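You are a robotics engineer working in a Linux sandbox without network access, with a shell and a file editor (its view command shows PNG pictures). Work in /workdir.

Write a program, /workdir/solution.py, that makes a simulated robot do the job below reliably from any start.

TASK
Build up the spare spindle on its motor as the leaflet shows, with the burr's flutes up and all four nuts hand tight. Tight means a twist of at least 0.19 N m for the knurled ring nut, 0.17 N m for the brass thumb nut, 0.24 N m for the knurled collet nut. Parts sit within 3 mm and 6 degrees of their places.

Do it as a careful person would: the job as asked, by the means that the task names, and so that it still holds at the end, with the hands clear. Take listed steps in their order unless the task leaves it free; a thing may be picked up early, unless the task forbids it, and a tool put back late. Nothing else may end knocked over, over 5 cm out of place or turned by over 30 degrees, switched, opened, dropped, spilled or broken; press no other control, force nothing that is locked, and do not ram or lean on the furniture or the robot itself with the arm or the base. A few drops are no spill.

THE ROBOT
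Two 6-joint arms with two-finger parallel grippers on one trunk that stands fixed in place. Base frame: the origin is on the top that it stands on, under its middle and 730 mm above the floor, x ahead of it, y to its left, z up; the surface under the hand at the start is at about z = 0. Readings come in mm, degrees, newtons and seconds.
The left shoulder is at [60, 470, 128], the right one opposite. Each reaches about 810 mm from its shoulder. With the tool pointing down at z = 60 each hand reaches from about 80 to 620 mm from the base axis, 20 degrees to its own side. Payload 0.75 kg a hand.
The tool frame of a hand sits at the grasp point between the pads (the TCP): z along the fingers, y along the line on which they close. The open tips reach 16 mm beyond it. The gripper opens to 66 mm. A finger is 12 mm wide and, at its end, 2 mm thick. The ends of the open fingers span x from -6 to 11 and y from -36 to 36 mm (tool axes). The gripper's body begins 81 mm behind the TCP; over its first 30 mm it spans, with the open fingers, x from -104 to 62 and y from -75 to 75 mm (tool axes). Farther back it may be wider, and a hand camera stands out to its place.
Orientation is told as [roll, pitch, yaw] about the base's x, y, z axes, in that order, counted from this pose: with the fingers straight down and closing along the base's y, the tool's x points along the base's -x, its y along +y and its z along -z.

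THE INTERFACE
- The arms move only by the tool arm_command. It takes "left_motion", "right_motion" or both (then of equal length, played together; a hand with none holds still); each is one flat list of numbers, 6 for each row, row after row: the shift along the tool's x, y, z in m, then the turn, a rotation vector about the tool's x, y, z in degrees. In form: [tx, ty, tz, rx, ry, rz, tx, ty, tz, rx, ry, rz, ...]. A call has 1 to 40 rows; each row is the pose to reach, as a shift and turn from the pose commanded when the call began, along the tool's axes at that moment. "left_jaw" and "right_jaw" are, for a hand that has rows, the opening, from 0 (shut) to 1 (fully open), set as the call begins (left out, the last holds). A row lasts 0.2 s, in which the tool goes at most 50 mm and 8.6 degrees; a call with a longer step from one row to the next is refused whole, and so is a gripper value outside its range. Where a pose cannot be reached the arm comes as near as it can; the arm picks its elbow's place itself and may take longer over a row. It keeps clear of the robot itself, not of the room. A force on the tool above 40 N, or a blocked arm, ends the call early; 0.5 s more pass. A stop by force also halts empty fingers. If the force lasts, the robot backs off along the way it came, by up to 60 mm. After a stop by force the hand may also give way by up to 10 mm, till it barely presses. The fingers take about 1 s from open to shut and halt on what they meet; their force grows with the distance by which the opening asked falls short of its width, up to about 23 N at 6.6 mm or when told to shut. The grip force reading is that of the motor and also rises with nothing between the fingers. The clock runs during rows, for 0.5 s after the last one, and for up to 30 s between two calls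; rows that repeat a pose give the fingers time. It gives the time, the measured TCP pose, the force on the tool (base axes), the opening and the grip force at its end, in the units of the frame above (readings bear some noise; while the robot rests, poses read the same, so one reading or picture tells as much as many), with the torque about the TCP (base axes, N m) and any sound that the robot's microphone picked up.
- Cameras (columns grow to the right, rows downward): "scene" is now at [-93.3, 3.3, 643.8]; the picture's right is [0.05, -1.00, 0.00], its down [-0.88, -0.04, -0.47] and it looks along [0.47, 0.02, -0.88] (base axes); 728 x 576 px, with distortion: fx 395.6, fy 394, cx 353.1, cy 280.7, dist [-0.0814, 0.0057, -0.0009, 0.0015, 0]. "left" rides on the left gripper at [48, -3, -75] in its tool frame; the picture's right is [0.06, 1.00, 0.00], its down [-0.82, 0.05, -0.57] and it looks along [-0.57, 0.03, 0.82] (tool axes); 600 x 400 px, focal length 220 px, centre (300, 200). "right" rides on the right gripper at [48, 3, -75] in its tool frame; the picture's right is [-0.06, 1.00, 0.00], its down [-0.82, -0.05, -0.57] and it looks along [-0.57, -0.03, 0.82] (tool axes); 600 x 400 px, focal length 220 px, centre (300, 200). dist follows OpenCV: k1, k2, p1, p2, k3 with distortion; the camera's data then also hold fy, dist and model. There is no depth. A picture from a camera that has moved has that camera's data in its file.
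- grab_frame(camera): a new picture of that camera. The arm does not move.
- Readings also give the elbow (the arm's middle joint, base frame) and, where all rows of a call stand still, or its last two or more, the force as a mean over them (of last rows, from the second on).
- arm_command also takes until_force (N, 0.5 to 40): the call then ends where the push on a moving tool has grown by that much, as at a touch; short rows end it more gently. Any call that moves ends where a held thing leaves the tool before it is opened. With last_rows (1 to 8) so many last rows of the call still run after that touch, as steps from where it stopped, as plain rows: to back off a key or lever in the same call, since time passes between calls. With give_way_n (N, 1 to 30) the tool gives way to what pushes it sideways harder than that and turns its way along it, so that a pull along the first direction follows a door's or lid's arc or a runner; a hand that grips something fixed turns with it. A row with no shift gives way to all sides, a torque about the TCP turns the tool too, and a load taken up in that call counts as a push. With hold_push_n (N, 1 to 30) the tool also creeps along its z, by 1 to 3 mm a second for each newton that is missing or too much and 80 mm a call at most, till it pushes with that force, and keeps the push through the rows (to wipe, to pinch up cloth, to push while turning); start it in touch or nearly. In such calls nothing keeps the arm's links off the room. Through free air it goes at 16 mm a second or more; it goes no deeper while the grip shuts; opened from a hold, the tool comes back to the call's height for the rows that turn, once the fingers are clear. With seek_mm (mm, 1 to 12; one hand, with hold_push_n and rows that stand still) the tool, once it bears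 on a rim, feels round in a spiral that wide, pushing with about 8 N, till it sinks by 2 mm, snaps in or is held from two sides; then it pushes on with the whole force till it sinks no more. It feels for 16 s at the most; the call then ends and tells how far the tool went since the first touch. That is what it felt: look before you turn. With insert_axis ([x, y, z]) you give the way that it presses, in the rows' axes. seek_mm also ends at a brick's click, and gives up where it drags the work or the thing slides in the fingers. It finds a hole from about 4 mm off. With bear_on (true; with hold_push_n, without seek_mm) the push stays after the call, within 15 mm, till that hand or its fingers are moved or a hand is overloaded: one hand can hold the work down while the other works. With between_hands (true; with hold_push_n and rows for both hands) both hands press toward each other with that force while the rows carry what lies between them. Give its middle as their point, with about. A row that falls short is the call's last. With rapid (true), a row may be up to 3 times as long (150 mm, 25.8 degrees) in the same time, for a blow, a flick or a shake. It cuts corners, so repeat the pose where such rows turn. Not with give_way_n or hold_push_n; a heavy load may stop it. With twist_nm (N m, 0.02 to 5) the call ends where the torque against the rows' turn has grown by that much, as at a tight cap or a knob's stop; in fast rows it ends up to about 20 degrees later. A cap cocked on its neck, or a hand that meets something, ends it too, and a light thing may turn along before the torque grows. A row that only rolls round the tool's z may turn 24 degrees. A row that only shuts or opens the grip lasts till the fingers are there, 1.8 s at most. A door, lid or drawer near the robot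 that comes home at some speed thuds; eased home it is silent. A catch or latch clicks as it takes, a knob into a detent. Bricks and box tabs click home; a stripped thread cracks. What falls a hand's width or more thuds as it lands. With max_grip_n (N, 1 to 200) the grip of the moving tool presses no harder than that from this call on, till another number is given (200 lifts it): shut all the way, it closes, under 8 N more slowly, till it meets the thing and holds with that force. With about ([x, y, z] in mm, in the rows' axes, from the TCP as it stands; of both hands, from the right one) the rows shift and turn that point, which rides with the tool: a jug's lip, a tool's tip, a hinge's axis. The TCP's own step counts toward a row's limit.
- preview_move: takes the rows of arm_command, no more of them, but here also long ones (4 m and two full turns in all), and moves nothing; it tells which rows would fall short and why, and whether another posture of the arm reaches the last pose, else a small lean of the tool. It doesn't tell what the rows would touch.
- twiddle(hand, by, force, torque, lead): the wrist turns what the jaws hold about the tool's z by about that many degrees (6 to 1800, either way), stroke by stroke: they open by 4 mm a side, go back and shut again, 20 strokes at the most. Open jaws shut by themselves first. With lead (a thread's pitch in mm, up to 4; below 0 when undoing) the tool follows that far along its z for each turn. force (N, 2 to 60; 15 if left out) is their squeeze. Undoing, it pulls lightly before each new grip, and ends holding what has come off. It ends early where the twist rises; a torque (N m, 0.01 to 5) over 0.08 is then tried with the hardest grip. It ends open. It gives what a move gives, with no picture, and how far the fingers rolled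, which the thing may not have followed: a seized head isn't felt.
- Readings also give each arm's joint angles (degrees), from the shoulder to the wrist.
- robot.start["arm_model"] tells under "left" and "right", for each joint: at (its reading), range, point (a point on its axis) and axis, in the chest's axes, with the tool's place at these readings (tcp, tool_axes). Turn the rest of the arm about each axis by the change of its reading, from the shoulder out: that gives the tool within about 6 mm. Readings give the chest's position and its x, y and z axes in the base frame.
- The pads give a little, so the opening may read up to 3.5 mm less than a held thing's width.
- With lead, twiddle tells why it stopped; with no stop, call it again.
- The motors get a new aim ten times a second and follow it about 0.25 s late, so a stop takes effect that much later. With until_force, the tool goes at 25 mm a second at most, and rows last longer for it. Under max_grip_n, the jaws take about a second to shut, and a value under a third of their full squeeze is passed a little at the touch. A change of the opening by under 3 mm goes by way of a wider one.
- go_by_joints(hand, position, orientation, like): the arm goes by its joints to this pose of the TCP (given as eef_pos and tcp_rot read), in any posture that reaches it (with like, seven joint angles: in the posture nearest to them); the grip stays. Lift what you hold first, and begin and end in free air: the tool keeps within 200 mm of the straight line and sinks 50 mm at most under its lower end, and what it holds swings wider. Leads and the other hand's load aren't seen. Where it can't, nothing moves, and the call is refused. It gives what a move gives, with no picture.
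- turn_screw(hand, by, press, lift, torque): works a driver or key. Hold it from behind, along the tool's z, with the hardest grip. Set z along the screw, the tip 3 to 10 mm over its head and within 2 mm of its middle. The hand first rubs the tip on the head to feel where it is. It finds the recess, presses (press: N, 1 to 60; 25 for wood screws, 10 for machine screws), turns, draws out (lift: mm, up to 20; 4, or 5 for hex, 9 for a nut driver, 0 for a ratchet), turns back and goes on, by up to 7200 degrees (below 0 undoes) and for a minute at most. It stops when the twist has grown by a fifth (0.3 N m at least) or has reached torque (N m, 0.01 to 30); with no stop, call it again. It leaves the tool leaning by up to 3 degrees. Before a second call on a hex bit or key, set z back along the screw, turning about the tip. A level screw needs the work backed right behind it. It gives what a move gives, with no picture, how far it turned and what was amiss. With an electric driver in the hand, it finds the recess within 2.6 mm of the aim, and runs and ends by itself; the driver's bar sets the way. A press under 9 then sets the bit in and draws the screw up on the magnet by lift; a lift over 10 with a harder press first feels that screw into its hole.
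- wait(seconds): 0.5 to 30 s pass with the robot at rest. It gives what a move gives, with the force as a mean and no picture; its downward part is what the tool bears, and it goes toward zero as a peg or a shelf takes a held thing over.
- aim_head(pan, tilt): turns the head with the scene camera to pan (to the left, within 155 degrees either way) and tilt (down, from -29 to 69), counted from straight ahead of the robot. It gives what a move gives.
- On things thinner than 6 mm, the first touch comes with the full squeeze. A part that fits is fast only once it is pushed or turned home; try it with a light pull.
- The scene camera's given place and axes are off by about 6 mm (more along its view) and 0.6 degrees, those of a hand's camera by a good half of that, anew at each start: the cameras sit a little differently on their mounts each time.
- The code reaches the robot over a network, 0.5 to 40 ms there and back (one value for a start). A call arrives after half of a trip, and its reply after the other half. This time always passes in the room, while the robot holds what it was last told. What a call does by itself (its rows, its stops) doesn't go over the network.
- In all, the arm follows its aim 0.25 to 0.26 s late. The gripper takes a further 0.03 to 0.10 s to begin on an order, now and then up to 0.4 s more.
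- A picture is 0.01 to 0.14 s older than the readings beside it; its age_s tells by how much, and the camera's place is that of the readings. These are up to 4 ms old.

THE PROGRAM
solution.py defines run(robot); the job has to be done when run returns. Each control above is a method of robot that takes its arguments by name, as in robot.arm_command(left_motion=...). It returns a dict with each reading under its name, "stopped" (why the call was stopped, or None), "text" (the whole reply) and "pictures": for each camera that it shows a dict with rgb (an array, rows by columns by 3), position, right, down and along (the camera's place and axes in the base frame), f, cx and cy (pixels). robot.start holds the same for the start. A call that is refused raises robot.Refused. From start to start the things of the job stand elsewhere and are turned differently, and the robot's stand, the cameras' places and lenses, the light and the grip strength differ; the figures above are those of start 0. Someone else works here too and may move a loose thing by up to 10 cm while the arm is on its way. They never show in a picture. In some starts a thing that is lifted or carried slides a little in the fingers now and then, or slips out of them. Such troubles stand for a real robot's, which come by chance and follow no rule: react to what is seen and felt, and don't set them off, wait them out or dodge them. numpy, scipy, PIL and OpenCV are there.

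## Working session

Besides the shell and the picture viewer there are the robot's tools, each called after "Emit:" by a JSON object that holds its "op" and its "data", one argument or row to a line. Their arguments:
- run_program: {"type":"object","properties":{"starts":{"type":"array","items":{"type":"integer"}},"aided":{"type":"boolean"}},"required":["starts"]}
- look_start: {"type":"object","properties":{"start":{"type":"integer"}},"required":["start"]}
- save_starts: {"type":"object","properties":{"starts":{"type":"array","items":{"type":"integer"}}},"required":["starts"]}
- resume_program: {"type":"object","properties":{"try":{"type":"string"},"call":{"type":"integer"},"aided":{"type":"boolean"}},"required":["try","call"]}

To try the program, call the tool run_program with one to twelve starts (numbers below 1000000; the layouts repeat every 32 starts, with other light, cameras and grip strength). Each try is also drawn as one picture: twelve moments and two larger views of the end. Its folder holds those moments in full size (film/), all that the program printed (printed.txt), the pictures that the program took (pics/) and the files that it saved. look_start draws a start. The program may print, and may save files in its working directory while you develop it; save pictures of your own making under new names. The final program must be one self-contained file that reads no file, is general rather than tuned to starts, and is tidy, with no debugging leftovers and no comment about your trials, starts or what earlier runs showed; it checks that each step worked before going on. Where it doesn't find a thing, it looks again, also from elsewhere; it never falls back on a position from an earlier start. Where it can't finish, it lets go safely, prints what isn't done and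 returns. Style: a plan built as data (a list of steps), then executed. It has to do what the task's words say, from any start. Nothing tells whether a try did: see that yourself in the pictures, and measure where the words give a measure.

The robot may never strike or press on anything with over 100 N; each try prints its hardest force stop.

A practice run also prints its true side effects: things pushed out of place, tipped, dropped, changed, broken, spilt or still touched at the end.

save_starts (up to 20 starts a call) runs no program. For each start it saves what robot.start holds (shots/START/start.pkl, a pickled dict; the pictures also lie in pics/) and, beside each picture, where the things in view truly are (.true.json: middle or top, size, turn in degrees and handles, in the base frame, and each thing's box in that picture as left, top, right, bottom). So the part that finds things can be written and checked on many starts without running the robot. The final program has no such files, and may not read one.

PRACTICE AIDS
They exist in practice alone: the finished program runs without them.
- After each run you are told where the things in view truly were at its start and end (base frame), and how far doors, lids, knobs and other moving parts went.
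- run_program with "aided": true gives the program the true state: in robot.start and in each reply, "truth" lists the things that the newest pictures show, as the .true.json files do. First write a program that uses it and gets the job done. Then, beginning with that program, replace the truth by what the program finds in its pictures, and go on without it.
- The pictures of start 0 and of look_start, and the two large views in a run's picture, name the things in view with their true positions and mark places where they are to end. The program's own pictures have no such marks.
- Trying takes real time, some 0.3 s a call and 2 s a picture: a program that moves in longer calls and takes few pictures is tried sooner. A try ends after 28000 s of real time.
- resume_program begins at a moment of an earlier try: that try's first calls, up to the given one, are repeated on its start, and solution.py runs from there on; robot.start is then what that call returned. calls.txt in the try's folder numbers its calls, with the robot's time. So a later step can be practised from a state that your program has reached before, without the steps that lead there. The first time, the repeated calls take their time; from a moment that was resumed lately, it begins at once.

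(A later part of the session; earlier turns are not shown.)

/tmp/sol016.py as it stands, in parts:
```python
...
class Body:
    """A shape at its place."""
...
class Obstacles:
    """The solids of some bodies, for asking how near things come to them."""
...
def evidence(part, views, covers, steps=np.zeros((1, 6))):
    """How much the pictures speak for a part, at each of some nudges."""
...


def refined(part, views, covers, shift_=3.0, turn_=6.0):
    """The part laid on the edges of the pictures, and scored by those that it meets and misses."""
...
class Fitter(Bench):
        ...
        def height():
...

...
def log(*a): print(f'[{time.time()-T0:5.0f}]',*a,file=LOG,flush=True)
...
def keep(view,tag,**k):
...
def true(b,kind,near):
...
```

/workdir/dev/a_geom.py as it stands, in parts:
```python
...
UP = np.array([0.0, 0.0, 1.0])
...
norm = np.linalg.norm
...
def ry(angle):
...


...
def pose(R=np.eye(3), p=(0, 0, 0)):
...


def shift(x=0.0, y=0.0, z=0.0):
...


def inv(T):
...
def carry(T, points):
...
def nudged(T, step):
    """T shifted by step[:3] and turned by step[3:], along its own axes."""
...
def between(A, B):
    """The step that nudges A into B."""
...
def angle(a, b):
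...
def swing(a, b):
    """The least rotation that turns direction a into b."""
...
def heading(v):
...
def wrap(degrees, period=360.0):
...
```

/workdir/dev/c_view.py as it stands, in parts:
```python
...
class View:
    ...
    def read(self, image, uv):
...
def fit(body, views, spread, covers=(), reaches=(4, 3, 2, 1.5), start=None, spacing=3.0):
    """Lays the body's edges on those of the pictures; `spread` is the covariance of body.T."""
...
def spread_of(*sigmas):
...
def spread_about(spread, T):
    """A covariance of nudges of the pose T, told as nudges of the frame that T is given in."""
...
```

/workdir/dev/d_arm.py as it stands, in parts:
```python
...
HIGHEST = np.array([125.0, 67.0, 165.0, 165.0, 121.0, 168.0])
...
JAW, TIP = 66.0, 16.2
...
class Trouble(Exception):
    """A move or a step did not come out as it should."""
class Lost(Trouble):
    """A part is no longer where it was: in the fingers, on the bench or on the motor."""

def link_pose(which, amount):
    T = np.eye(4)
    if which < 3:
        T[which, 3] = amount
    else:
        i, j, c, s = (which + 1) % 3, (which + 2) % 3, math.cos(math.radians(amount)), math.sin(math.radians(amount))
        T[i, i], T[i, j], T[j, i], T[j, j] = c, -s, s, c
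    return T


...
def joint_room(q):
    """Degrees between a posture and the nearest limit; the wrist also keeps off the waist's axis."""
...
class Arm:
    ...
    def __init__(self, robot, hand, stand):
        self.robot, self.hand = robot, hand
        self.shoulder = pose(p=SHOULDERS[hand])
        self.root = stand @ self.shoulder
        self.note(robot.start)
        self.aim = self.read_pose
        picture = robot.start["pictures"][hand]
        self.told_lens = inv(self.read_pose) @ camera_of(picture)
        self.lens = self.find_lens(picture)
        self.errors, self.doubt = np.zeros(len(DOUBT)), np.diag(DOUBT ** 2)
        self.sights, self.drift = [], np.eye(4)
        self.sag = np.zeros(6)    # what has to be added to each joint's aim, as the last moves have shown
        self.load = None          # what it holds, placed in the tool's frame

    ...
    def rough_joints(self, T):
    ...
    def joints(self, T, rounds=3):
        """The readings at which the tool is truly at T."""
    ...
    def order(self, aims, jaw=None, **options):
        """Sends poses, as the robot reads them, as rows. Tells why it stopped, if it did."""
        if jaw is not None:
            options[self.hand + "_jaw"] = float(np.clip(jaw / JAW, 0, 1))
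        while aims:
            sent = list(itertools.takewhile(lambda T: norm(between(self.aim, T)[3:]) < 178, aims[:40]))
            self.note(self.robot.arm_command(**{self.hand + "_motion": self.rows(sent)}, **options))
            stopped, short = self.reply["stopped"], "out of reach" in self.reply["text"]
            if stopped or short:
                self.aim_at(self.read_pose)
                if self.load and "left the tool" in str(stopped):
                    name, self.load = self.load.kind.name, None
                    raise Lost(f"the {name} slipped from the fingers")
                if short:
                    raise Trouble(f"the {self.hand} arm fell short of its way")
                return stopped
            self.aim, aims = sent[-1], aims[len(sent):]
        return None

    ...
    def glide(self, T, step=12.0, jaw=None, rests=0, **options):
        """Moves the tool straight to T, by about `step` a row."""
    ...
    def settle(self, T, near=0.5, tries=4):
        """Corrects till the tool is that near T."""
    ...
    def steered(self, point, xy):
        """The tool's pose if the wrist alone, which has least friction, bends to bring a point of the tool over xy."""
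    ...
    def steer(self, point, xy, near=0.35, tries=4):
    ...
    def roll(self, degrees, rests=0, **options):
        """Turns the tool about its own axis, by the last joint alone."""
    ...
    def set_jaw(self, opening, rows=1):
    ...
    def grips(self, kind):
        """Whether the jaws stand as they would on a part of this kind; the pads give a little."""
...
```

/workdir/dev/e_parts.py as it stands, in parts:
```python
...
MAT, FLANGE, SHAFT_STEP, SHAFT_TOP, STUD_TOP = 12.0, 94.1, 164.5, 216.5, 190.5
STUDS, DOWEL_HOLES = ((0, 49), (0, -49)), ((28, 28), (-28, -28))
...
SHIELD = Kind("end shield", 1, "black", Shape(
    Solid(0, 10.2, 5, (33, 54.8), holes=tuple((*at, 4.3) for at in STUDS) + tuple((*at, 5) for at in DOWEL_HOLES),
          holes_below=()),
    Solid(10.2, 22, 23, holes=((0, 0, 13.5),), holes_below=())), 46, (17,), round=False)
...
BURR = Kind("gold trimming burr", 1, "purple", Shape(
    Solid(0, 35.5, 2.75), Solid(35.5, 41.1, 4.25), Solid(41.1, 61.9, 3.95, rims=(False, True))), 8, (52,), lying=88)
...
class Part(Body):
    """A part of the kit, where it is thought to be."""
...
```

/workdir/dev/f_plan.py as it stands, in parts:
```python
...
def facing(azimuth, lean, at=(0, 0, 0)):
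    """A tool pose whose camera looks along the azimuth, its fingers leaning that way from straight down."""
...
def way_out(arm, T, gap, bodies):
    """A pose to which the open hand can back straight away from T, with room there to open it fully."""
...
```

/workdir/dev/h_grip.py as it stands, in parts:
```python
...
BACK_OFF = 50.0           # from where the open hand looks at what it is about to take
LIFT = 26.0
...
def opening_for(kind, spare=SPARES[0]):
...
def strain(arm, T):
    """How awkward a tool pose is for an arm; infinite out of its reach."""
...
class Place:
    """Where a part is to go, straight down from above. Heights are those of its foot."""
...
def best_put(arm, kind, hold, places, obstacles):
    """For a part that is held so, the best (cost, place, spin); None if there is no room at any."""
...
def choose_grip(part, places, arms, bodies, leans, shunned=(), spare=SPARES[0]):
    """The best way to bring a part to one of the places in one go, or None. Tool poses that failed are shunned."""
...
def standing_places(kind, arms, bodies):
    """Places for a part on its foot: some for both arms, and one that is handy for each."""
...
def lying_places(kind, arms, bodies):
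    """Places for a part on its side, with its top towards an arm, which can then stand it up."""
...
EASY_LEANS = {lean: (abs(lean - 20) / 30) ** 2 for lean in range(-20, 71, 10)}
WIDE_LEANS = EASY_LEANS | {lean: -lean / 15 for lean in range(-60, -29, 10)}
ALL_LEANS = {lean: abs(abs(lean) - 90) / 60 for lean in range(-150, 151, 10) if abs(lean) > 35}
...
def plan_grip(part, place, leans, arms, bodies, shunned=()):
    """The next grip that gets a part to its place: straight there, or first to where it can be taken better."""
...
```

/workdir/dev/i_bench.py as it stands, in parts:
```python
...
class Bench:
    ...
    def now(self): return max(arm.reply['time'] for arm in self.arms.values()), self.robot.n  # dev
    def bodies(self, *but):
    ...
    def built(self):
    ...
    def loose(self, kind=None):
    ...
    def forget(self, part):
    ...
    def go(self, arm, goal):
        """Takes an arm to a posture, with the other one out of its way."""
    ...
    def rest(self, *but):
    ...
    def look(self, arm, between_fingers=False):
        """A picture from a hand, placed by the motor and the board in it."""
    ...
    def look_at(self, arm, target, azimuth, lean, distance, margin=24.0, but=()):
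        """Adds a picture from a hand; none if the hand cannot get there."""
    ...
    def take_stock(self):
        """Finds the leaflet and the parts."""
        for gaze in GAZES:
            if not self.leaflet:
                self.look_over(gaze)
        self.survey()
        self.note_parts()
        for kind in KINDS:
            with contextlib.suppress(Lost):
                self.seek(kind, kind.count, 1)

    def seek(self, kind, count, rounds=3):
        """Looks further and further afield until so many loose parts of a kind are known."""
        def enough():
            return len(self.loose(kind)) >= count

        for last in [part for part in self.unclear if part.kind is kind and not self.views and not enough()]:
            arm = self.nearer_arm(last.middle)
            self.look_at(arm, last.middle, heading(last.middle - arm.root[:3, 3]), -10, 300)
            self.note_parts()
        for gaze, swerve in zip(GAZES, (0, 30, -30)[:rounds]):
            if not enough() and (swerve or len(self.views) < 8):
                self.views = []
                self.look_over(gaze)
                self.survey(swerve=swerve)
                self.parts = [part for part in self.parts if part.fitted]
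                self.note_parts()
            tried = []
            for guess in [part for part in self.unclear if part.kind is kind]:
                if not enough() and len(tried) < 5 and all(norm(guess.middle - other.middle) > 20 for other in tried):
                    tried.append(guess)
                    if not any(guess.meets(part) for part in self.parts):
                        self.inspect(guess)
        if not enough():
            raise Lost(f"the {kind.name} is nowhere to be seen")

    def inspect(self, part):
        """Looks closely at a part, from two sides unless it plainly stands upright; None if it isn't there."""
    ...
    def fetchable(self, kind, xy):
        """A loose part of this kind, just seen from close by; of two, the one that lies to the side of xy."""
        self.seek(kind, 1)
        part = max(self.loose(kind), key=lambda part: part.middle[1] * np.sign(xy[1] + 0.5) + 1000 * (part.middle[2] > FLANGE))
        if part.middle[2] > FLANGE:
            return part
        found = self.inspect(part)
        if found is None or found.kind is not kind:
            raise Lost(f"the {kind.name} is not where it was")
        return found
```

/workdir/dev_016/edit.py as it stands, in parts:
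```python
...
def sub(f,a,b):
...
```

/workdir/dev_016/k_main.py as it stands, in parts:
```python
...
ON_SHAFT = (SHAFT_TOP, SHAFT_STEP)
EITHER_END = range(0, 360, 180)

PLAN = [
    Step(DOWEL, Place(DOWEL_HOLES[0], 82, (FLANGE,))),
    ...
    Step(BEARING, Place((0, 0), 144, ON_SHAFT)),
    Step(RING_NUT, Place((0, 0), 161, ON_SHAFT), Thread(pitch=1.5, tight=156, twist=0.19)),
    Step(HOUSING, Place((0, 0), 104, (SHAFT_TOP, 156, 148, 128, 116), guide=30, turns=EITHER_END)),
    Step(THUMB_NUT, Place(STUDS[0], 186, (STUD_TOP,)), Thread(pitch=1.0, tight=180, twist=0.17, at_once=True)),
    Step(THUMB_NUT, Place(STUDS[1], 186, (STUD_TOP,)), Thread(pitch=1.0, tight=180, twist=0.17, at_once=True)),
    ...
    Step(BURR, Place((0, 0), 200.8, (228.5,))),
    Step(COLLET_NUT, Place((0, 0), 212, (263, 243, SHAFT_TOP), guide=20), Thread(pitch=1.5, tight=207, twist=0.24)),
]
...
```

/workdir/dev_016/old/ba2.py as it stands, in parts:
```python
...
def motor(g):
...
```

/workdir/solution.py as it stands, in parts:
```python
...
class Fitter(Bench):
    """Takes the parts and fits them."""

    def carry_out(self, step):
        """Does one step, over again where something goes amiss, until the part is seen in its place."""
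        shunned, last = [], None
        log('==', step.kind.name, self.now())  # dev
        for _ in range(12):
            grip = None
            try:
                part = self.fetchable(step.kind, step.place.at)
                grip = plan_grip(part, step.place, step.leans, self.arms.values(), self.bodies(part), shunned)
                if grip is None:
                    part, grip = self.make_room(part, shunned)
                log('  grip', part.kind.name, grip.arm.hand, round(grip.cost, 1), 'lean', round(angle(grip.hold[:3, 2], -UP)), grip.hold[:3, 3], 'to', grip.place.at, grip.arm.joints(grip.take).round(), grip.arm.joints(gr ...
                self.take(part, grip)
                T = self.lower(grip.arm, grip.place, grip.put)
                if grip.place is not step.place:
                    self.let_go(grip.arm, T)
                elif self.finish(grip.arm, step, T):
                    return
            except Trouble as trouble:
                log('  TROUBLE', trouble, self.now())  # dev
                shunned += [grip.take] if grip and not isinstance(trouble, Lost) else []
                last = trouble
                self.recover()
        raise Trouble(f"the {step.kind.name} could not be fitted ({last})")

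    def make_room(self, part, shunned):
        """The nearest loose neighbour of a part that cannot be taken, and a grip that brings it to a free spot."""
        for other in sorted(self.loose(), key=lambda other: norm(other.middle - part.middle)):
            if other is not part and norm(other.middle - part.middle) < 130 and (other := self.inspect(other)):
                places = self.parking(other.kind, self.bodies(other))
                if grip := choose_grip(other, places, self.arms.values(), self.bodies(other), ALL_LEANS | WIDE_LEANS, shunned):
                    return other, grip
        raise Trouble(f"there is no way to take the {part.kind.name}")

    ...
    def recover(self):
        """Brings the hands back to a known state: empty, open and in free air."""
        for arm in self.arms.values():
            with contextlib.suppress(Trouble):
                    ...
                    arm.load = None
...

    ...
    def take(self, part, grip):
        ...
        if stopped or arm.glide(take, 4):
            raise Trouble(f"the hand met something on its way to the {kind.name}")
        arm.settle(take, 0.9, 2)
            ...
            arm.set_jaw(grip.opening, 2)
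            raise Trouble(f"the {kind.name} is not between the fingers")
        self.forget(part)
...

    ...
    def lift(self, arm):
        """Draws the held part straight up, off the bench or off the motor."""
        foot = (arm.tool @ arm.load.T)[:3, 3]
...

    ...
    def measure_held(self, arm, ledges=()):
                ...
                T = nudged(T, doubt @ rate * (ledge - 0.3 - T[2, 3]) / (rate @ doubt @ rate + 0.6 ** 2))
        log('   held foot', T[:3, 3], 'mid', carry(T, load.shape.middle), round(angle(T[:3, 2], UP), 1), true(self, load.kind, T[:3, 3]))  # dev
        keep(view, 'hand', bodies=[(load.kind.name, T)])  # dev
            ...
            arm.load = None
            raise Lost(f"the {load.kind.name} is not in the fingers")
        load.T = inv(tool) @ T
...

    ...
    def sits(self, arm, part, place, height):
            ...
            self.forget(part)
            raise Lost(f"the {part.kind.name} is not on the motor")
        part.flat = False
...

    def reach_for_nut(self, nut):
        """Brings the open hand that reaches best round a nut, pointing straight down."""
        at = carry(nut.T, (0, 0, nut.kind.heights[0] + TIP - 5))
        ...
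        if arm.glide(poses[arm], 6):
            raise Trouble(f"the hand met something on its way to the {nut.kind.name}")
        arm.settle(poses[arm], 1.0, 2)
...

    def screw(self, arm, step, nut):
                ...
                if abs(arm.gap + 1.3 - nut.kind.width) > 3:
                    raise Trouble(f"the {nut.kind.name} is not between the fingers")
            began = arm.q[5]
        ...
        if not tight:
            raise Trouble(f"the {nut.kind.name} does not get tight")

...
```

```bash
cd /workdir/dev && cat > j_work.py <<'E'
from i_bench import *

# ---------------------------------------------------------------- handling parts

STROKE = 130.0            # the wrist rolls so far to either side when it turns a nut
PADS = shift(0, 0, TIP - 4)
WRIST_FRICTION = 0.05     # at most so much of a twist that is read never reaches the nut, in N m


@dataclass
class Thread:
    pitch: float
    home: float               # the height of the nut's foot when it is tight
    twist: float              # the least that counts as tight, in N m
    clear: float              # by which the fingertips stay above the nut's foot
    at_once: bool = False     # the nut is held from above and turned before it is let go


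@dataclass
class Step:
    kind: Kind
    place: Place
    thread: Thread = None

    @property
    def leans(self):
        return {0: 0.0} if self.thread and self.thread.at_once else EASY_LEANS

    def is_seated(self, part):
        return part is not None and part.T[2, 3] < self.place.seat + 2.3 and part.tilt < 6


def fit_held(view, tool, load, covers, ledges=()):
    """The pose of a held part, which may have slid or pivoted between the pads, and the share of its edges found.

    If it stands on one of the ledges, that tells its distance better than the picture does.
    """
    body, into = Body(load.shape, tool @ load.T), inv(load.T) @ PADS
    slides, options = np.array([(x, 0, z) for x in range(-4, 5) for z in range(-8, 9)], float), []
    for pivot in range(-32, 33, 4):
        held = Body(load.shape, tool @ PADS @ pose(ry(pivot)) @ inv(into))
        steps = slides @ (inv(tool) @ held.T)[:3, :3]
        scores = evidence(held, [view], covers, np.c_[steps, 0 * steps])
        scores = scores - abs(scores.max()) * (0.02 * norm(slides, axis=1) + 0.01 * abs(pivot))
        options.append((scores.max(), held.T @ shift(*steps[scores.argmax()])))
    fits = []
    for start, favour in ((body.T, 0.05), (max(options, key=lambda option: option[0])[1], 0.0)):
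        x, _, z, _, pivot, _ = np.abs(between(PADS, inv(tool) @ start @ into))
        spread = spread_about(spread_of(0.5 + x / 2, 0.3, 0.7 + z / 2, 0.8, 1.5 + pivot, 1), into)
        found = fit(body, [view], spread, covers, (3, 3, 2, 1.5, 1.5), start, 2)
        fits.append((found.share + favour, found, spread))
    log('   fits', *[(between(PADS, inv(tool) @ f.T @ into).round(1).tolist(), round(f.share, 2)) for _, f, _ in fits], round(view.share, 2))  # dev
    _, found, spread = max(fits, key=lambda entry: entry[0])
    T = found.T
    for ledge in ledges:
        if abs(T[2, 3] - ledge) < 6:
            doubt, rate = np.linalg.inv(0.3 * found.sharpness + np.linalg.inv(4 * spread)), np.r_[T[2, :3], 0, 0, 0]
            T = nudged(T, doubt @ rate * (ledge - 0.3 - T[2, 3]) / (rate @ doubt @ rate + 0.6 ** 2))
    return T, found.share


def seen_in_place(view, step, covers, least):
    """The part as a picture shows it at its place, on its seat or caught above it; None if it isn't there."""
    place, options = step.place, []
    seats = np.linspace(step.thread.home if step.thread else place.seat, place.seat, 3 if step.thread else 1)
    for z in np.r_[seats, np.arange(place.seat + 4, place.top + 5, 6)]:
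        spread = spread_of(0.75, 0.75, 1.25, 2, 2, 1.5) * (1 if z in seats else 6)
        found = fit(Body(step.kind.shape, place.pose(0, z)), [view], spread, covers, (4, 3, 2, 1.5, 1.5), spacing=2)
        options.append((found.share * (found.count > 15) + 0.1 * (z in seats), found.T))
    share, T = max(options, key=lambda option: option[0])
    log('  sits', round(options[0][0], 2), round(share, 2), T[:3, 3], round(angle(T[:3, 2], UP), 1))  # dev
    keep(view, 'after', bodies=[(step.kind.name, T)])  # dev
    return Part(step.kind, T, flat=False) if share > least else None


class Fitter(Bench):
    """Takes the parts and fits them."""

    def carry_out(self, step):
        """Does one step, over again where something goes amiss, until the part is seen in its place."""
        step, tried, troubles = replace(step, place=replace(step.place, base=self.motor)), [], []
        log('==', step.kind.name, self.now())  # dev
        while len(troubles) < 10:
            try:
                offered = any(grip.place is step.place for grip in tried)
                part = offered and self.look_again(step) or self.put_on(step, tried)
                if step.thread:
                    part = self.do_up(step, part)
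                part.T, part.fitted = step.place.pose(0, step.thread and step.thread.home), True
                return
            except Trouble as trouble:
                log('  TROUBLE', trouble, self.now())  # dev
                troubles.append(trouble)
                self.recover()
                if sum(isinstance(other, Hopeless) for other in troubles) > 1:
                    break
        raise Trouble(f"the {step.kind.name} could not be fitted ({troubles[-1]})")

    def put_on(self, step, tried):
        """Seats a part, by way of the bench where it first has to be taken another way round."""
        for _ in range(6):
            part, shunned = self.fetchable(step.kind, step.place.at), [grip.take for grip in tried]
            grip = plan_grip(part, step.place, step.leans, self.arms.values(), self.bodies(part), shunned)
            if grip is None:
                part, grip = self.make_room(part, shunned)
            log('  grip', part.kind.name, grip.arm.hand, round(grip.cost, 1), 'lean', round(angle(grip.hold[:3, 2], -UP)), grip.hold[:3, 3], 'to', np.round(grip.place.at), round(grip.place.stance[2, 2]), grip.arm.joints(grip.take).round(), grip.arm.joints(grip.place.pose(grip.spin) @ inv(grip.hold)).round())  # dev
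            tried.append(grip)
            self.take(part, grip)
            part = self.lower(grip.arm, grip.place, grip.spin)
            if grip.place is step.place and step.thread and step.thread.at_once and step.is_seated(part):
                return part
            self.let_go(grip.arm, part)
            if grip.place is step.place:
                return self.confirm(grip.arm, step, part)
        raise Trouble(f"the {step.kind.name} cannot be taken the right way round")

    def make_room(self, part, shunned):
        """The nearest loose neighbour of a part that cannot be taken, and a grip that brings it to a free spot."""
        for other in sorted(self.loose(), key=lambda other: norm(other.middle - part.middle)):
            if other is not part and norm(other.middle - part.middle) < 130 and (other := self.inspect(other)):
                places = self.parking(other.kind, self.bodies(other))
                if grip := choose_grip(other, places, self.arms.values(), self.bodies(other), ALL_LEANS | WIDE_LEANS, shunned):
                    return other, grip
        raise Hopeless(f"there is no way to take the {part.kind.name}")

    def parking(self, kind, bodies):
        places = standing_places(kind, self.arms.values(), bodies)
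        for side in lying_places(kind, self.arms.values(), bodies) if kind is not SHIELD else ():
            side.cost = -3 if kind is BURR else 3
            places.append(side)
        return places

    # -- checking

    def confirm(self, arm, step, part):
        """Looks whether a part that has just been let go sits in its place; gives it as it is seen."""
        seen = seen_in_place(self.look(arm), step, self.built(), 0.42)
        log('      ', true(self, part.kind, part.middle), self.now())  # dev
        self.forget(part)
        if seen is None:
            raise Lost(f"the {part.kind.name} is not on the motor")
        self.parts.append(seen)
        if not step.is_seated(seen):
            raise Trouble(f"the {part.kind.name} does not sit right")
        return seen

    def look_again(self, step):
        """After a mishap: the part, if it sits in its place all the same."""
        there = Part(step.kind, step.place.pose())
        for arm in sorted(self.arms.values(), key=lambda arm: norm(there.middle - arm.root[:3, 3])):
            noted = [part for part in self.loose(step.kind) if norm((part.middle - there.middle)[:2]) < 15]
            for view in self.look_at(arm, there.middle, heading(there.middle - arm.root[:3, 3]), 30, 160, but=noted):
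                seen = seen_in_place(view, step, self.built(), 0.45 if noted else 0.62)
                log('      ', true(self, there.kind, there.middle), self.now())  # dev
                self.parts = [part for part in self.parts if part not in noted] + [seen] * (seen is not None)
                return seen if step.is_seated(seen) else None
        return None

    # -- after a mishap

    def recover(self):
        """Brings the hands back to a known state: empty, open and in free air."""
        for arm in self.arms.values():
            with contextlib.suppress(Trouble):
                if arm.load and arm.gap < arm.load.kind.width - 6:
                    arm.load = None
                if arm.load:
                    self.put_aside(arm)
                elif arm.jaw < JAW:
                    self.withdraw(arm)

    def put_aside(self, arm):
        kind = arm.load.kind
        self.lift(arm)
        way = best_put(arm, kind, arm.load.T, self.parking(kind, self.bodies()), Obstacles(self.bodies()))
        self.let_go(arm, self.lower(arm, *way[1:]) if way else Part(kind, arm.tool @ arm.load.T))

    def stand_clear(self):
        with contextlib.suppress(Trouble, self.robot.Refused):
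            self.recover()
            self.rest()

    # -- taking

    def take(self, part, grip):
        arm, kind = grip.arm, part.kind
        self.go(arm, arm.joints(grip.take @ shift(z=-BACK_OFF)))
        view = self.look(arm)
        seen = refined(Part(kind, part.T, part.flat), [view], self.built(), 1.2, 2.0)
        log('  close', round(view.share, 2), between(part.T, seen.T), round(seen.share, 2), true(self, kind, part.middle))  # dev
        keep(view, 'close', bodies=[(kind.name, seen.T)])  # dev
        if seen.share < 0.38:
            self.forget(part)
            raise Lost(f"the {kind.name} is not where it was")
        turned = swing(part.T[:3, 2], seen.T[:3, 2]) if kind.round else seen.T[:3, :3] @ part.T[:3, :3].T
        take = shift(*seen.middle) @ pose(turned) @ shift(*-part.middle) @ grip.take
        part.T = seen.T
        if arm.glide(take @ shift(z=-9), jaw=grip.opening) or arm.glide(take, 4):
            raise Trouble(f"the hand met something on its way to the {kind.name}")
        arm.settle(take, 0.9, 2)
        log('  at', between(take, arm.tool), arm.force)  # dev
        arm.set_jaw(0, 2)
        log('  shut', arm.gap, between(take, arm.tool))  # dev
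        if not arm.grips(kind):
            arm.set_jaw(grip.opening, 2)
            raise Trouble(f"the {kind.name} is not between the fingers")
        self.forget(part)
        arm.load = Part(kind, inv(arm.tool) @ take @ grip.hold)
        arm.load.T[1, 3] = grip.hold[1, 3]
        self.lift(arm)

    def lift(self, arm):
        """Draws the held part straight up, off the bench or off the motor."""
        foot = (arm.tool @ arm.load.T)[:3, 3]
        top = max(carry(body.T, body.shape.high)[2] for body in self.built())
        rise = top + 8 - foot[2] if norm(foot[:2] - self.motor.T[:2, 3]) < 8 else 0 if foot[2] > SHAFT_TOP else LIFT
        while rise > 0 and joint_room(arm.rough_joints(shift(z=rise) @ arm.tool)) < 0:
            rise -= 3
        if rise > 0:
            arm.glide(shift(z=rise) @ arm.tool, 7)

    # -- putting

    def measure_held(self, arm, ledges=()):
        """Finds anew how the hand holds its part."""
        load = arm.load
        view = self.look(arm, between_fingers=load.kind.round)
        tool = view.camera @ inv(arm.mount)
        T, share = fit_held(view, tool, load, self.built(), ledges)
        log('   held foot', T[:3, 3], 'mid', carry(T, load.shape.middle), round(angle(T[:3, 2], UP), 1), true(self, load.kind, T[:3, 3]))  # dev
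        keep(view, 'hand', bodies=[(load.kind.name, T)], prior=load.T, tool=tool)  # dev
        if share < 0.25 and not arm.grips(load.kind):
            arm.load = None
            raise Lost(f"the {load.kind.name} is not in the fingers")
        load.T = inv(tool) @ T

    def lower(self, arm, place, spin):
        """Brings the held part over a place and down to its seat, or as far as it goes; tells where it is."""
        load, planned = arm.load, arm.load.T
        self.go(arm, arm.joints(place.pose(spin, place.top + 18) @ inv(load.T)))
        self.measure_held(arm)
        if norm(between(planned, load.T)) > 6:
            way = best_put(arm, load.kind, load.T, [place], Obstacles(self.bodies()))
            if way is None and place.ledges:
                raise Trouble(f"the {load.kind.name} has slid in the fingers")
            if way and abs(wrap(way[2] - spin)) > 12:
                spin = way[2]
            self.go(arm, arm.joints(place.pose(spin, place.top + 18) @ inv(load.T)))
            self.measure_held(arm)
        arm.glide(place.pose(spin, place.top + 11) @ inv(load.T), 5)
        slim = load.kind.width < 25
        for attempt in itertools.count():
            z = self.feel_down(arm, place, spin)
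            if z < place.seat + 2.2 or z < min(place.ledges, default=np.inf) - 6 and (slim or z < place.seat + 9 or attempt > 1):
                break
            if attempt > 3 and z < place.top - 6:
                break
            if attempt > 3:
                raise Trouble(f"the {load.kind.name} does not go into its place")
            self.measure_held(arm, place.ledges if slim else ())
            z = (arm.tool @ load.T)[2, 3]
            if z < place.seat + 1.5:
                break
            arm.glide(place.pose(spin, z + 4) @ inv(load.T), 3, free=False)
            arm.steer(carry(load.T, (0, 0, place.guide)), carry(place.pose(spin), (0, 0, place.guide))[:2])
            log('   peck', round((arm.tool @ load.T)[2, 3], 1))  # dev
        return Part(load.kind, arm.tool @ load.T)

    @staticmethod
    def feel_down(arm, place, spin):
        """Sinks the held part, in short steps wherever it may catch, till it bears on something; tells at what height."""
        guide, xy = carry(arm.load.T, (0, 0, place.guide)), carry(place.pose(spin), (0, 0, place.guide))[:2]
        z, stalls = (arm.tool @ arm.load.T)[2, 3], 0.0
        for _ in range(120):
            ledge = max([ledge for ledge in place.ledges if ledge < z + 4] + [place.seat])
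            if z > ledge + 14 and not stalls:
                arm.glide(place.pose(spin, ledge + 9) @ inv(arm.load.T), 5, free=False, until_force=8)
            else:
                depth = np.clip(z - place.seat + 1, 1.6, 2.5) + 1.5 * (stalls > 0)
                arm.glide(shift(z=-depth) @ arm.steered(guide, xy), free=z > place.top + 5)
            before, z = z, (arm.tool @ arm.load.T)[2, 3]
            log('   down', round(before - z, 1), carry(arm.tool, guide)[:2] - xy, round(z, 1), arm.force, round(angle((arm.tool @ arm.load.T)[:3, 2], UP), 1))  # dev
            stalls = stalls + (1 if arm.presses else 0.4) if before - z < 0.5 else 0
            if stalls > (0.9 if z < place.seat + 1.5 else 1.9) or z < place.seat - 4:
                break
        return z

    def let_go(self, arm, part):
        arm.load = None
        self.parts.append(part)
        arm.set_jaw(opening_for(part.kind), 2)
        self.withdraw(arm)

    def withdraw(self, arm):
        """Backs the empty hand away and opens it."""
        if arm.jaw == 0:
            arm.set_jaw(arm.gap + 8, 2)
        arm.glide(way_out(arm, arm.tool, 2 * round(arm.gap / 2), self.bodies()), 7, free=False)
        arm.set_jaw(JAW, 2)

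    # -- nuts

    def do_up(self, step, nut):
        """Turns a seated nut down till it is tight; gives it as it is seen then."""
        thread = step.thread
        if arm := next((arm for arm in self.arms.values() if arm.load), None):
            arm.load = None
            self.parts.append(nut)
        else:
            arm = self.reach_for_nut(step, nut)
        tight = self.screw(arm, step, nut)
        arm.set_jaw(nut.kind.width + 7)
        arm.roll(-arm.q[5])
        self.withdraw(arm)
        nut = self.confirm(arm, step, nut)
        if not tight or nut.T[2, 3] > thread.home + 2.3:
            raise Trouble(f"the {nut.kind.name} does not get tight")
        return nut

    def reach_for_nut(self, step, nut):
        """Brings the open hand that reaches best round a nut, pointing straight down."""
        def round_it(arm):
            at = step.place.pose(0, nut.T[2, 3] + step.thread.clear + TIP)[:3, 3]
            return facing(heading(at - arm.root[:3, 3]), 0, at)

        arm = min(self.arms.values(), key=lambda arm: strain(arm, round_it(arm)))
        self.go(arm, arm.joints(way_out(arm, round_it(arm), nut.kind.width + 12, self.bodies())))
        self.look(arm)
        arm.set_jaw(nut.kind.width + 12)
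        if arm.glide(round_it(arm), 6):
            raise Trouble(f"the hand met something on its way to the {nut.kind.name}")
        return arm

    def screw(self, arm, step, nut):
        """Turns a nut on, stroke by stroke, with the hand that stands round it; tells whether it got tight."""
        thread, slips, borne = step.thread, [], 0.0
        wanted = 1.3 * thread.twist + WRIST_FRICTION
        for stroke in range(round(180 * (step.place.seat - thread.home) / thread.pitch / STROKE) + 10):
            if stroke or arm.jaw or angle(arm.tool[:3, 2], -UP) > 3:
                self.take_nut(arm, nut, step.place.pose(0, nut.T[2, 3] + thread.clear + TIP)[:3, 3])
            began, slipped = arm.q[5], False
            if borne > 0.15 or arm.roll(STROKE - began, twist_nm=0.1):
                borne, slipped = self.tighten(arm, wanted)
            nut.T = step.place.pose(0, max(thread.home, nut.T[2, 3] - thread.pitch * (arm.q[5] - began) / 360))
            slips += [borne] * slipped
            log('  roll', round(arm.q[5] - began), round(nut.T[2, 3], 1), carry(arm.tool, (0, 0, TIP)) - nut.T[:3, 3], arm.gap, arm.force, arm.twist, round(borne, 2), slipped)  # dev
            if borne > wanted or len(slips) > 2 and max(slips) > thread.twist + WRIST_FRICTION:
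                return True
        return False

    @staticmethod
    def take_nut(arm, nut, at):
        """Opens the jaws, rolls the wrist back, sets the tool upright at a point on the nut's axis and grips again."""
        arm.set_jaw(nut.kind.width + 7)
        arm.roll(-STROKE - arm.q[5])
        for _ in range(3):
            upright = pose(swing(arm.tool[:3, 2], -UP) @ arm.tool[:3, :3], at)
            if norm(between(upright, arm.tool)[2:5]) > 1.5:
                arm.glide(upright)
        arm.steer(PADS[:3, 3], at[:2], 0.5, 3)
        arm.set_jaw(0)
        if not arm.grips(nut.kind):
            raise Trouble(f"the {nut.kind.name} is not between the fingers")

    @staticmethod
    def tighten(arm, wanted):
        """Turns on in small steps till the nut bears the twist wanted, proves loose yet, or slips in the pads.

        Tells the most that it bore, and whether it slipped.
        """
        felt, borne, began = [0.0], 0.0, carry(arm.tool, PADS[:3, 3])
        while arm.q[5] < HIGHEST[5] - 10 and borne <= wanted and (len(felt) < 4 or max(felt[-2:]) > 0.09):
            arm.roll(np.clip(60 * (wanted - felt[-1]), 4, 10), rests=3)
            felt.append(arm.twist)
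            borne = max(borne, min(felt[-1], felt[-2] + 0.03))
            log('    more', round(arm.q[5], 1), arm.twist, arm.gap, round(norm((carry(arm.tool, PADS[:3, 3]) - began)[:2]), 1))  # dev
            if borne > 0.15 and (norm((carry(arm.tool, PADS[:3, 3]) - began)[:2]) > 1.5 or felt[-1] < borne - 0.07):
                return borne, True
        return borne, False
E
python - <<'E'
from edit import *
f='d_arm.py'
sub(f,'''def link_pose(''','''class Hopeless(Trouble):
    """Every way that is known has been tried."""


def link_pose(''')
sub(f,'''        self.load = None          # what''','''        self.jaw = JAW            # the opening last asked for
        self.load = None          # what''')
sub(f,'''            options[self.hand + "_jaw"] = float(np.clip(jaw / JAW, 0, 1))''','''            self.jaw = min(jaw, JAW)
            options[self.hand + "_jaw"] = float(self.jaw / JAW)''')
f='i_bench.py'
sub(f,'''raise Lost(f"the {kind.name} is nowhere to be seen")''','''raise Hopeless(f"the {kind.name} is nowhere to be seen")''')
sub(f,'''with contextlib.suppress(Lost):''','''with contextlib.suppress(Hopeless):''')
f='k_main.py'
sub(f,'Thread(pitch=1.5, tight=156, twist=0.19)','Thread(pitch=1.5, home=156, twist=0.19, clear=4)')
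s=open('k_main.py').read()
s=s.replace('Thread(pitch=1.0, tight=180, twist=0.17, at_once=True)','THUMB_THREAD').replace('EITHER_END = range(0, 360, 180)\n','EITHER_END = range(0, 360, 180)\nTHUMB_THREAD = Thread(pitch=1.0, home=180, twist=0.17, clear=5, at_once=True)\n')
s=s.replace('''Place((0, 0), 212, (263, 243, SHAFT_TOP), guide=20), Thread(pitch=1.5, tight=207, twist=0.24)),''','''Place((0, 0), 212.5, (263, 243, SHAFT_TOP), guide=20),
         Thread(pitch=1.5, home=207.7, twist=0.24, clear=7)),''').replace('Place(STUDS[0], 186,','Place(STUDS[0], 186,')
open('k_main.py','w').write(s)
E
grep -v "more \|roll \|down " ../runs/016_start8/log.txt | cut -c9-1200 | head -30
```

```text
  found [(' bearing', [-202.0, 179.0, 6.0], 0, 0.82), (' bearing', [184.0, 316.0, 6.0], 0, 0.69), ('ring nut', [170.0, 178.0, 5.0], 0, 0.49), ('ust ring', [-97.0, 58.0, 17.0], 0, 0.74), ('ing burr', [95.0, -290.0, 42.0], 1, 0.83), ('humb nut', [139.0, -124.0, 19.0], 0, 0.75), ('humb nut', [157.0, 23.0, 8.0], 6, 0.74), ('s spacer', [-46.0, 328.0, 20.0], 16, 0.8), ('d shield', [75.0, 164.0, 23.0], 0, 0.75), (' housing', [-66.0, 208.0, 51.0], 0, 0.54), ('llet nut', [111.0, -372.0, 12.0], 0, 0.91), ('g collet', [37.0, -309.0, 25.0], 0, 0.84), ('el dowel', [121.0, 61.0, 27.0], 0, 0.78)] unclear [('el dowel', [-45.0, 344.0, 4.0], 4), ('el dowel', [-133.0, -457.0, 4.0], 3), ('el dowel', [103.0, -294.0, 39.0], 2)]
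  inspect steel dowel [-50.62 343.47  20.76] 14 False 0.84 13 TRUE [121.  61.  27.] tilt 0 yaw -40.0
  inspect steel dowel [-38.62 347.76  11.72] 20 False 0.45 6 TRUE [121.  61.  27.] tilt 0 yaw -40.0
  inspect steel dowel [-56.44 341.31  21.4 ] 23 False 0.46 12 TRUE [121.  61.  27.] tilt 0 yaw -40.0
== steel dowel (96.8, 34)
  inspect steel dowel [-60.53 332.38  25.75] 29 False 0.83 19 TRUE [121.  61.  27.] tilt 0 yaw -40.0
  inspect steel dowel [-58.77 329.47  20.36] 28 False 0.57 12 TRUE [121.  61.  27.] tilt 0 yaw -40.0
  inspect steel dowel [-54.91 334.82  11.64] 30 False 0.54 11 TRUE [121.  61.  27.] tilt 0 yaw -40.0
  inspect brass spacer [-44.26 330.22  19.94] 0 True 0.66 53 TRUE [-45. 330.  20.] tilt 0 yaw -175.0
  grip brass spacer left 1.5 lean 10 [-0.56  0.   19.06] to (np.float64(105.0), np.float64(300.0)) [-33.  -4. 137.   6.  59.   0.] [-25.  19. 104.   6.  68.  -2.]
  close 0.9 [-0.82  0.14  0.03  0.   -0.25  0.18] 0.61 TRUE [-45. 330.  20.] tilt 0 yaw -175.0
  at [-0.59 -0.44  0.06  0.01 -0.15 -0.27] [-0.3, -0.6, 1.4]
  shut 32.6
   narrow [-0.96  0.59  0.52  0.47 -1.13  0.28] 0.78 wide [-1.5   0.54  1.29  0.19 -2.07  0.19] 0.78 0.95
   held foot [104.24 299.42  28.32] mid [104.12 299.62  36.32] 1.6 TRUE [103. 300.  37.] tilt 1 yaw -165.0
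  inspect steel dowel [-49.3  335.88   3.67] 90 True 0.72 7 TRUE [121.  61.  27.] tilt 0 yaw -40.0
  inspect steel dowel [-46.56 336.05   3.67] 90 True 0.61 5 TRUE [121.  61.  27.] tilt 0 yaw -40.0
  inspect steel dowel [-64.39 336.44   3.66] 90 True 0.8 19 TRUE [121.  61.  27.] tilt 0 yaw -40.0
  TROUBLE there is no way to take the steel dowel (186.5, 71)
  inspect steel dowel [-56.65 336.22   3.68] 90 True 0.7 7 TRUE [121.  61.  27.] tilt 0 yaw -40.0
  inspect steel dowel [-54.6  336.22   3.67] 90 True 0.76 8 TRUE [121.  61.  27.] tilt 0 yaw -40.0
  TROUBLE there is no way to take the steel dowel (224.6, 75)
  inspect steel dowel [-53.8  341.39   3.65] 90 True 0.5 6 TRUE [121.  61.  27.] tilt 0 yaw -40.0
  inspect steel dowel [-49.   336.47   3.69] 90 True 0.68 7 TRUE [121.  61.  27.] tilt 0 yaw -40.0
  TROUBLE there is no way to take the steel dowel (262.4, 79)
  inspect steel dowel [-47.91 338.49   3.7 ] 90 True 0.53 5 TRUE [121.  61.  27.] tilt 0 yaw -40.0
  inspect steel dowel [-45.73 339.72   3.71] 90 True 0.53 8 TRUE [121.  61.  27.] tilt 0 yaw -40.0
  inspect steel dowel [-57.51 336.51   3.63] 90 True 0.71 17 TRUE [121.  61.  27.] tilt 0 yaw -40.0
  TROUBLE there is no way to take the steel dowel (307.2, 85)
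  inspect steel dowel [-64.99 344.17   3.64] 90 True 0.33 1 TRUE [121.  61.  27.] tilt 0 yaw -40.0
```

```bash
cd /workdir; ls; ls dev; wc -l dev/*.py
```

```text
__pycache__
dev
dev_016
mont.py
pics
runs
shots
solution.py
start0
tab.py
tab2.py
__pycache__
a_geom.py
b_shape.py
build.py
c_view.py
d_arm.py
data.py
devtools.py
e_parts.py
edit.py
exp_seq.py
f_plan.py
findtest.py
fittest.py
g_find.py
h_grip.py
i_bench.py
j_work.py
k_main.py
kin0.py
layouts
old
plantest.py
poses.pkl
replay.py
resid.py
runner.txt
shapefit.py
truth.py
why.py
   101 dev/a_geom.py
   222 dev/b_shape.py
    17 dev/build.py
   181 dev/c_view.py
   360 dev/d_arm.py
    10 dev/data.py
    84 dev/devtools.py
   112 dev/e_parts.py
    14 dev/edit.py
    70 dev/exp_seq.py
   145 dev/f_plan.py
    20 dev/findtest.py
    15 dev/fittest.py
   227 dev/g_find.py
   219 dev/h_grip.py
   205 dev/i_bench.py
   379 dev/j_work.py
    43 dev/k_main.py
    77 dev/kin0.py
    41 dev/plantest.py
    17 dev/replay.py
    22 dev/resid.py
    51 dev/shapefit.py
     8 dev/truth.py
    21 dev/why.py
  2661 total
```

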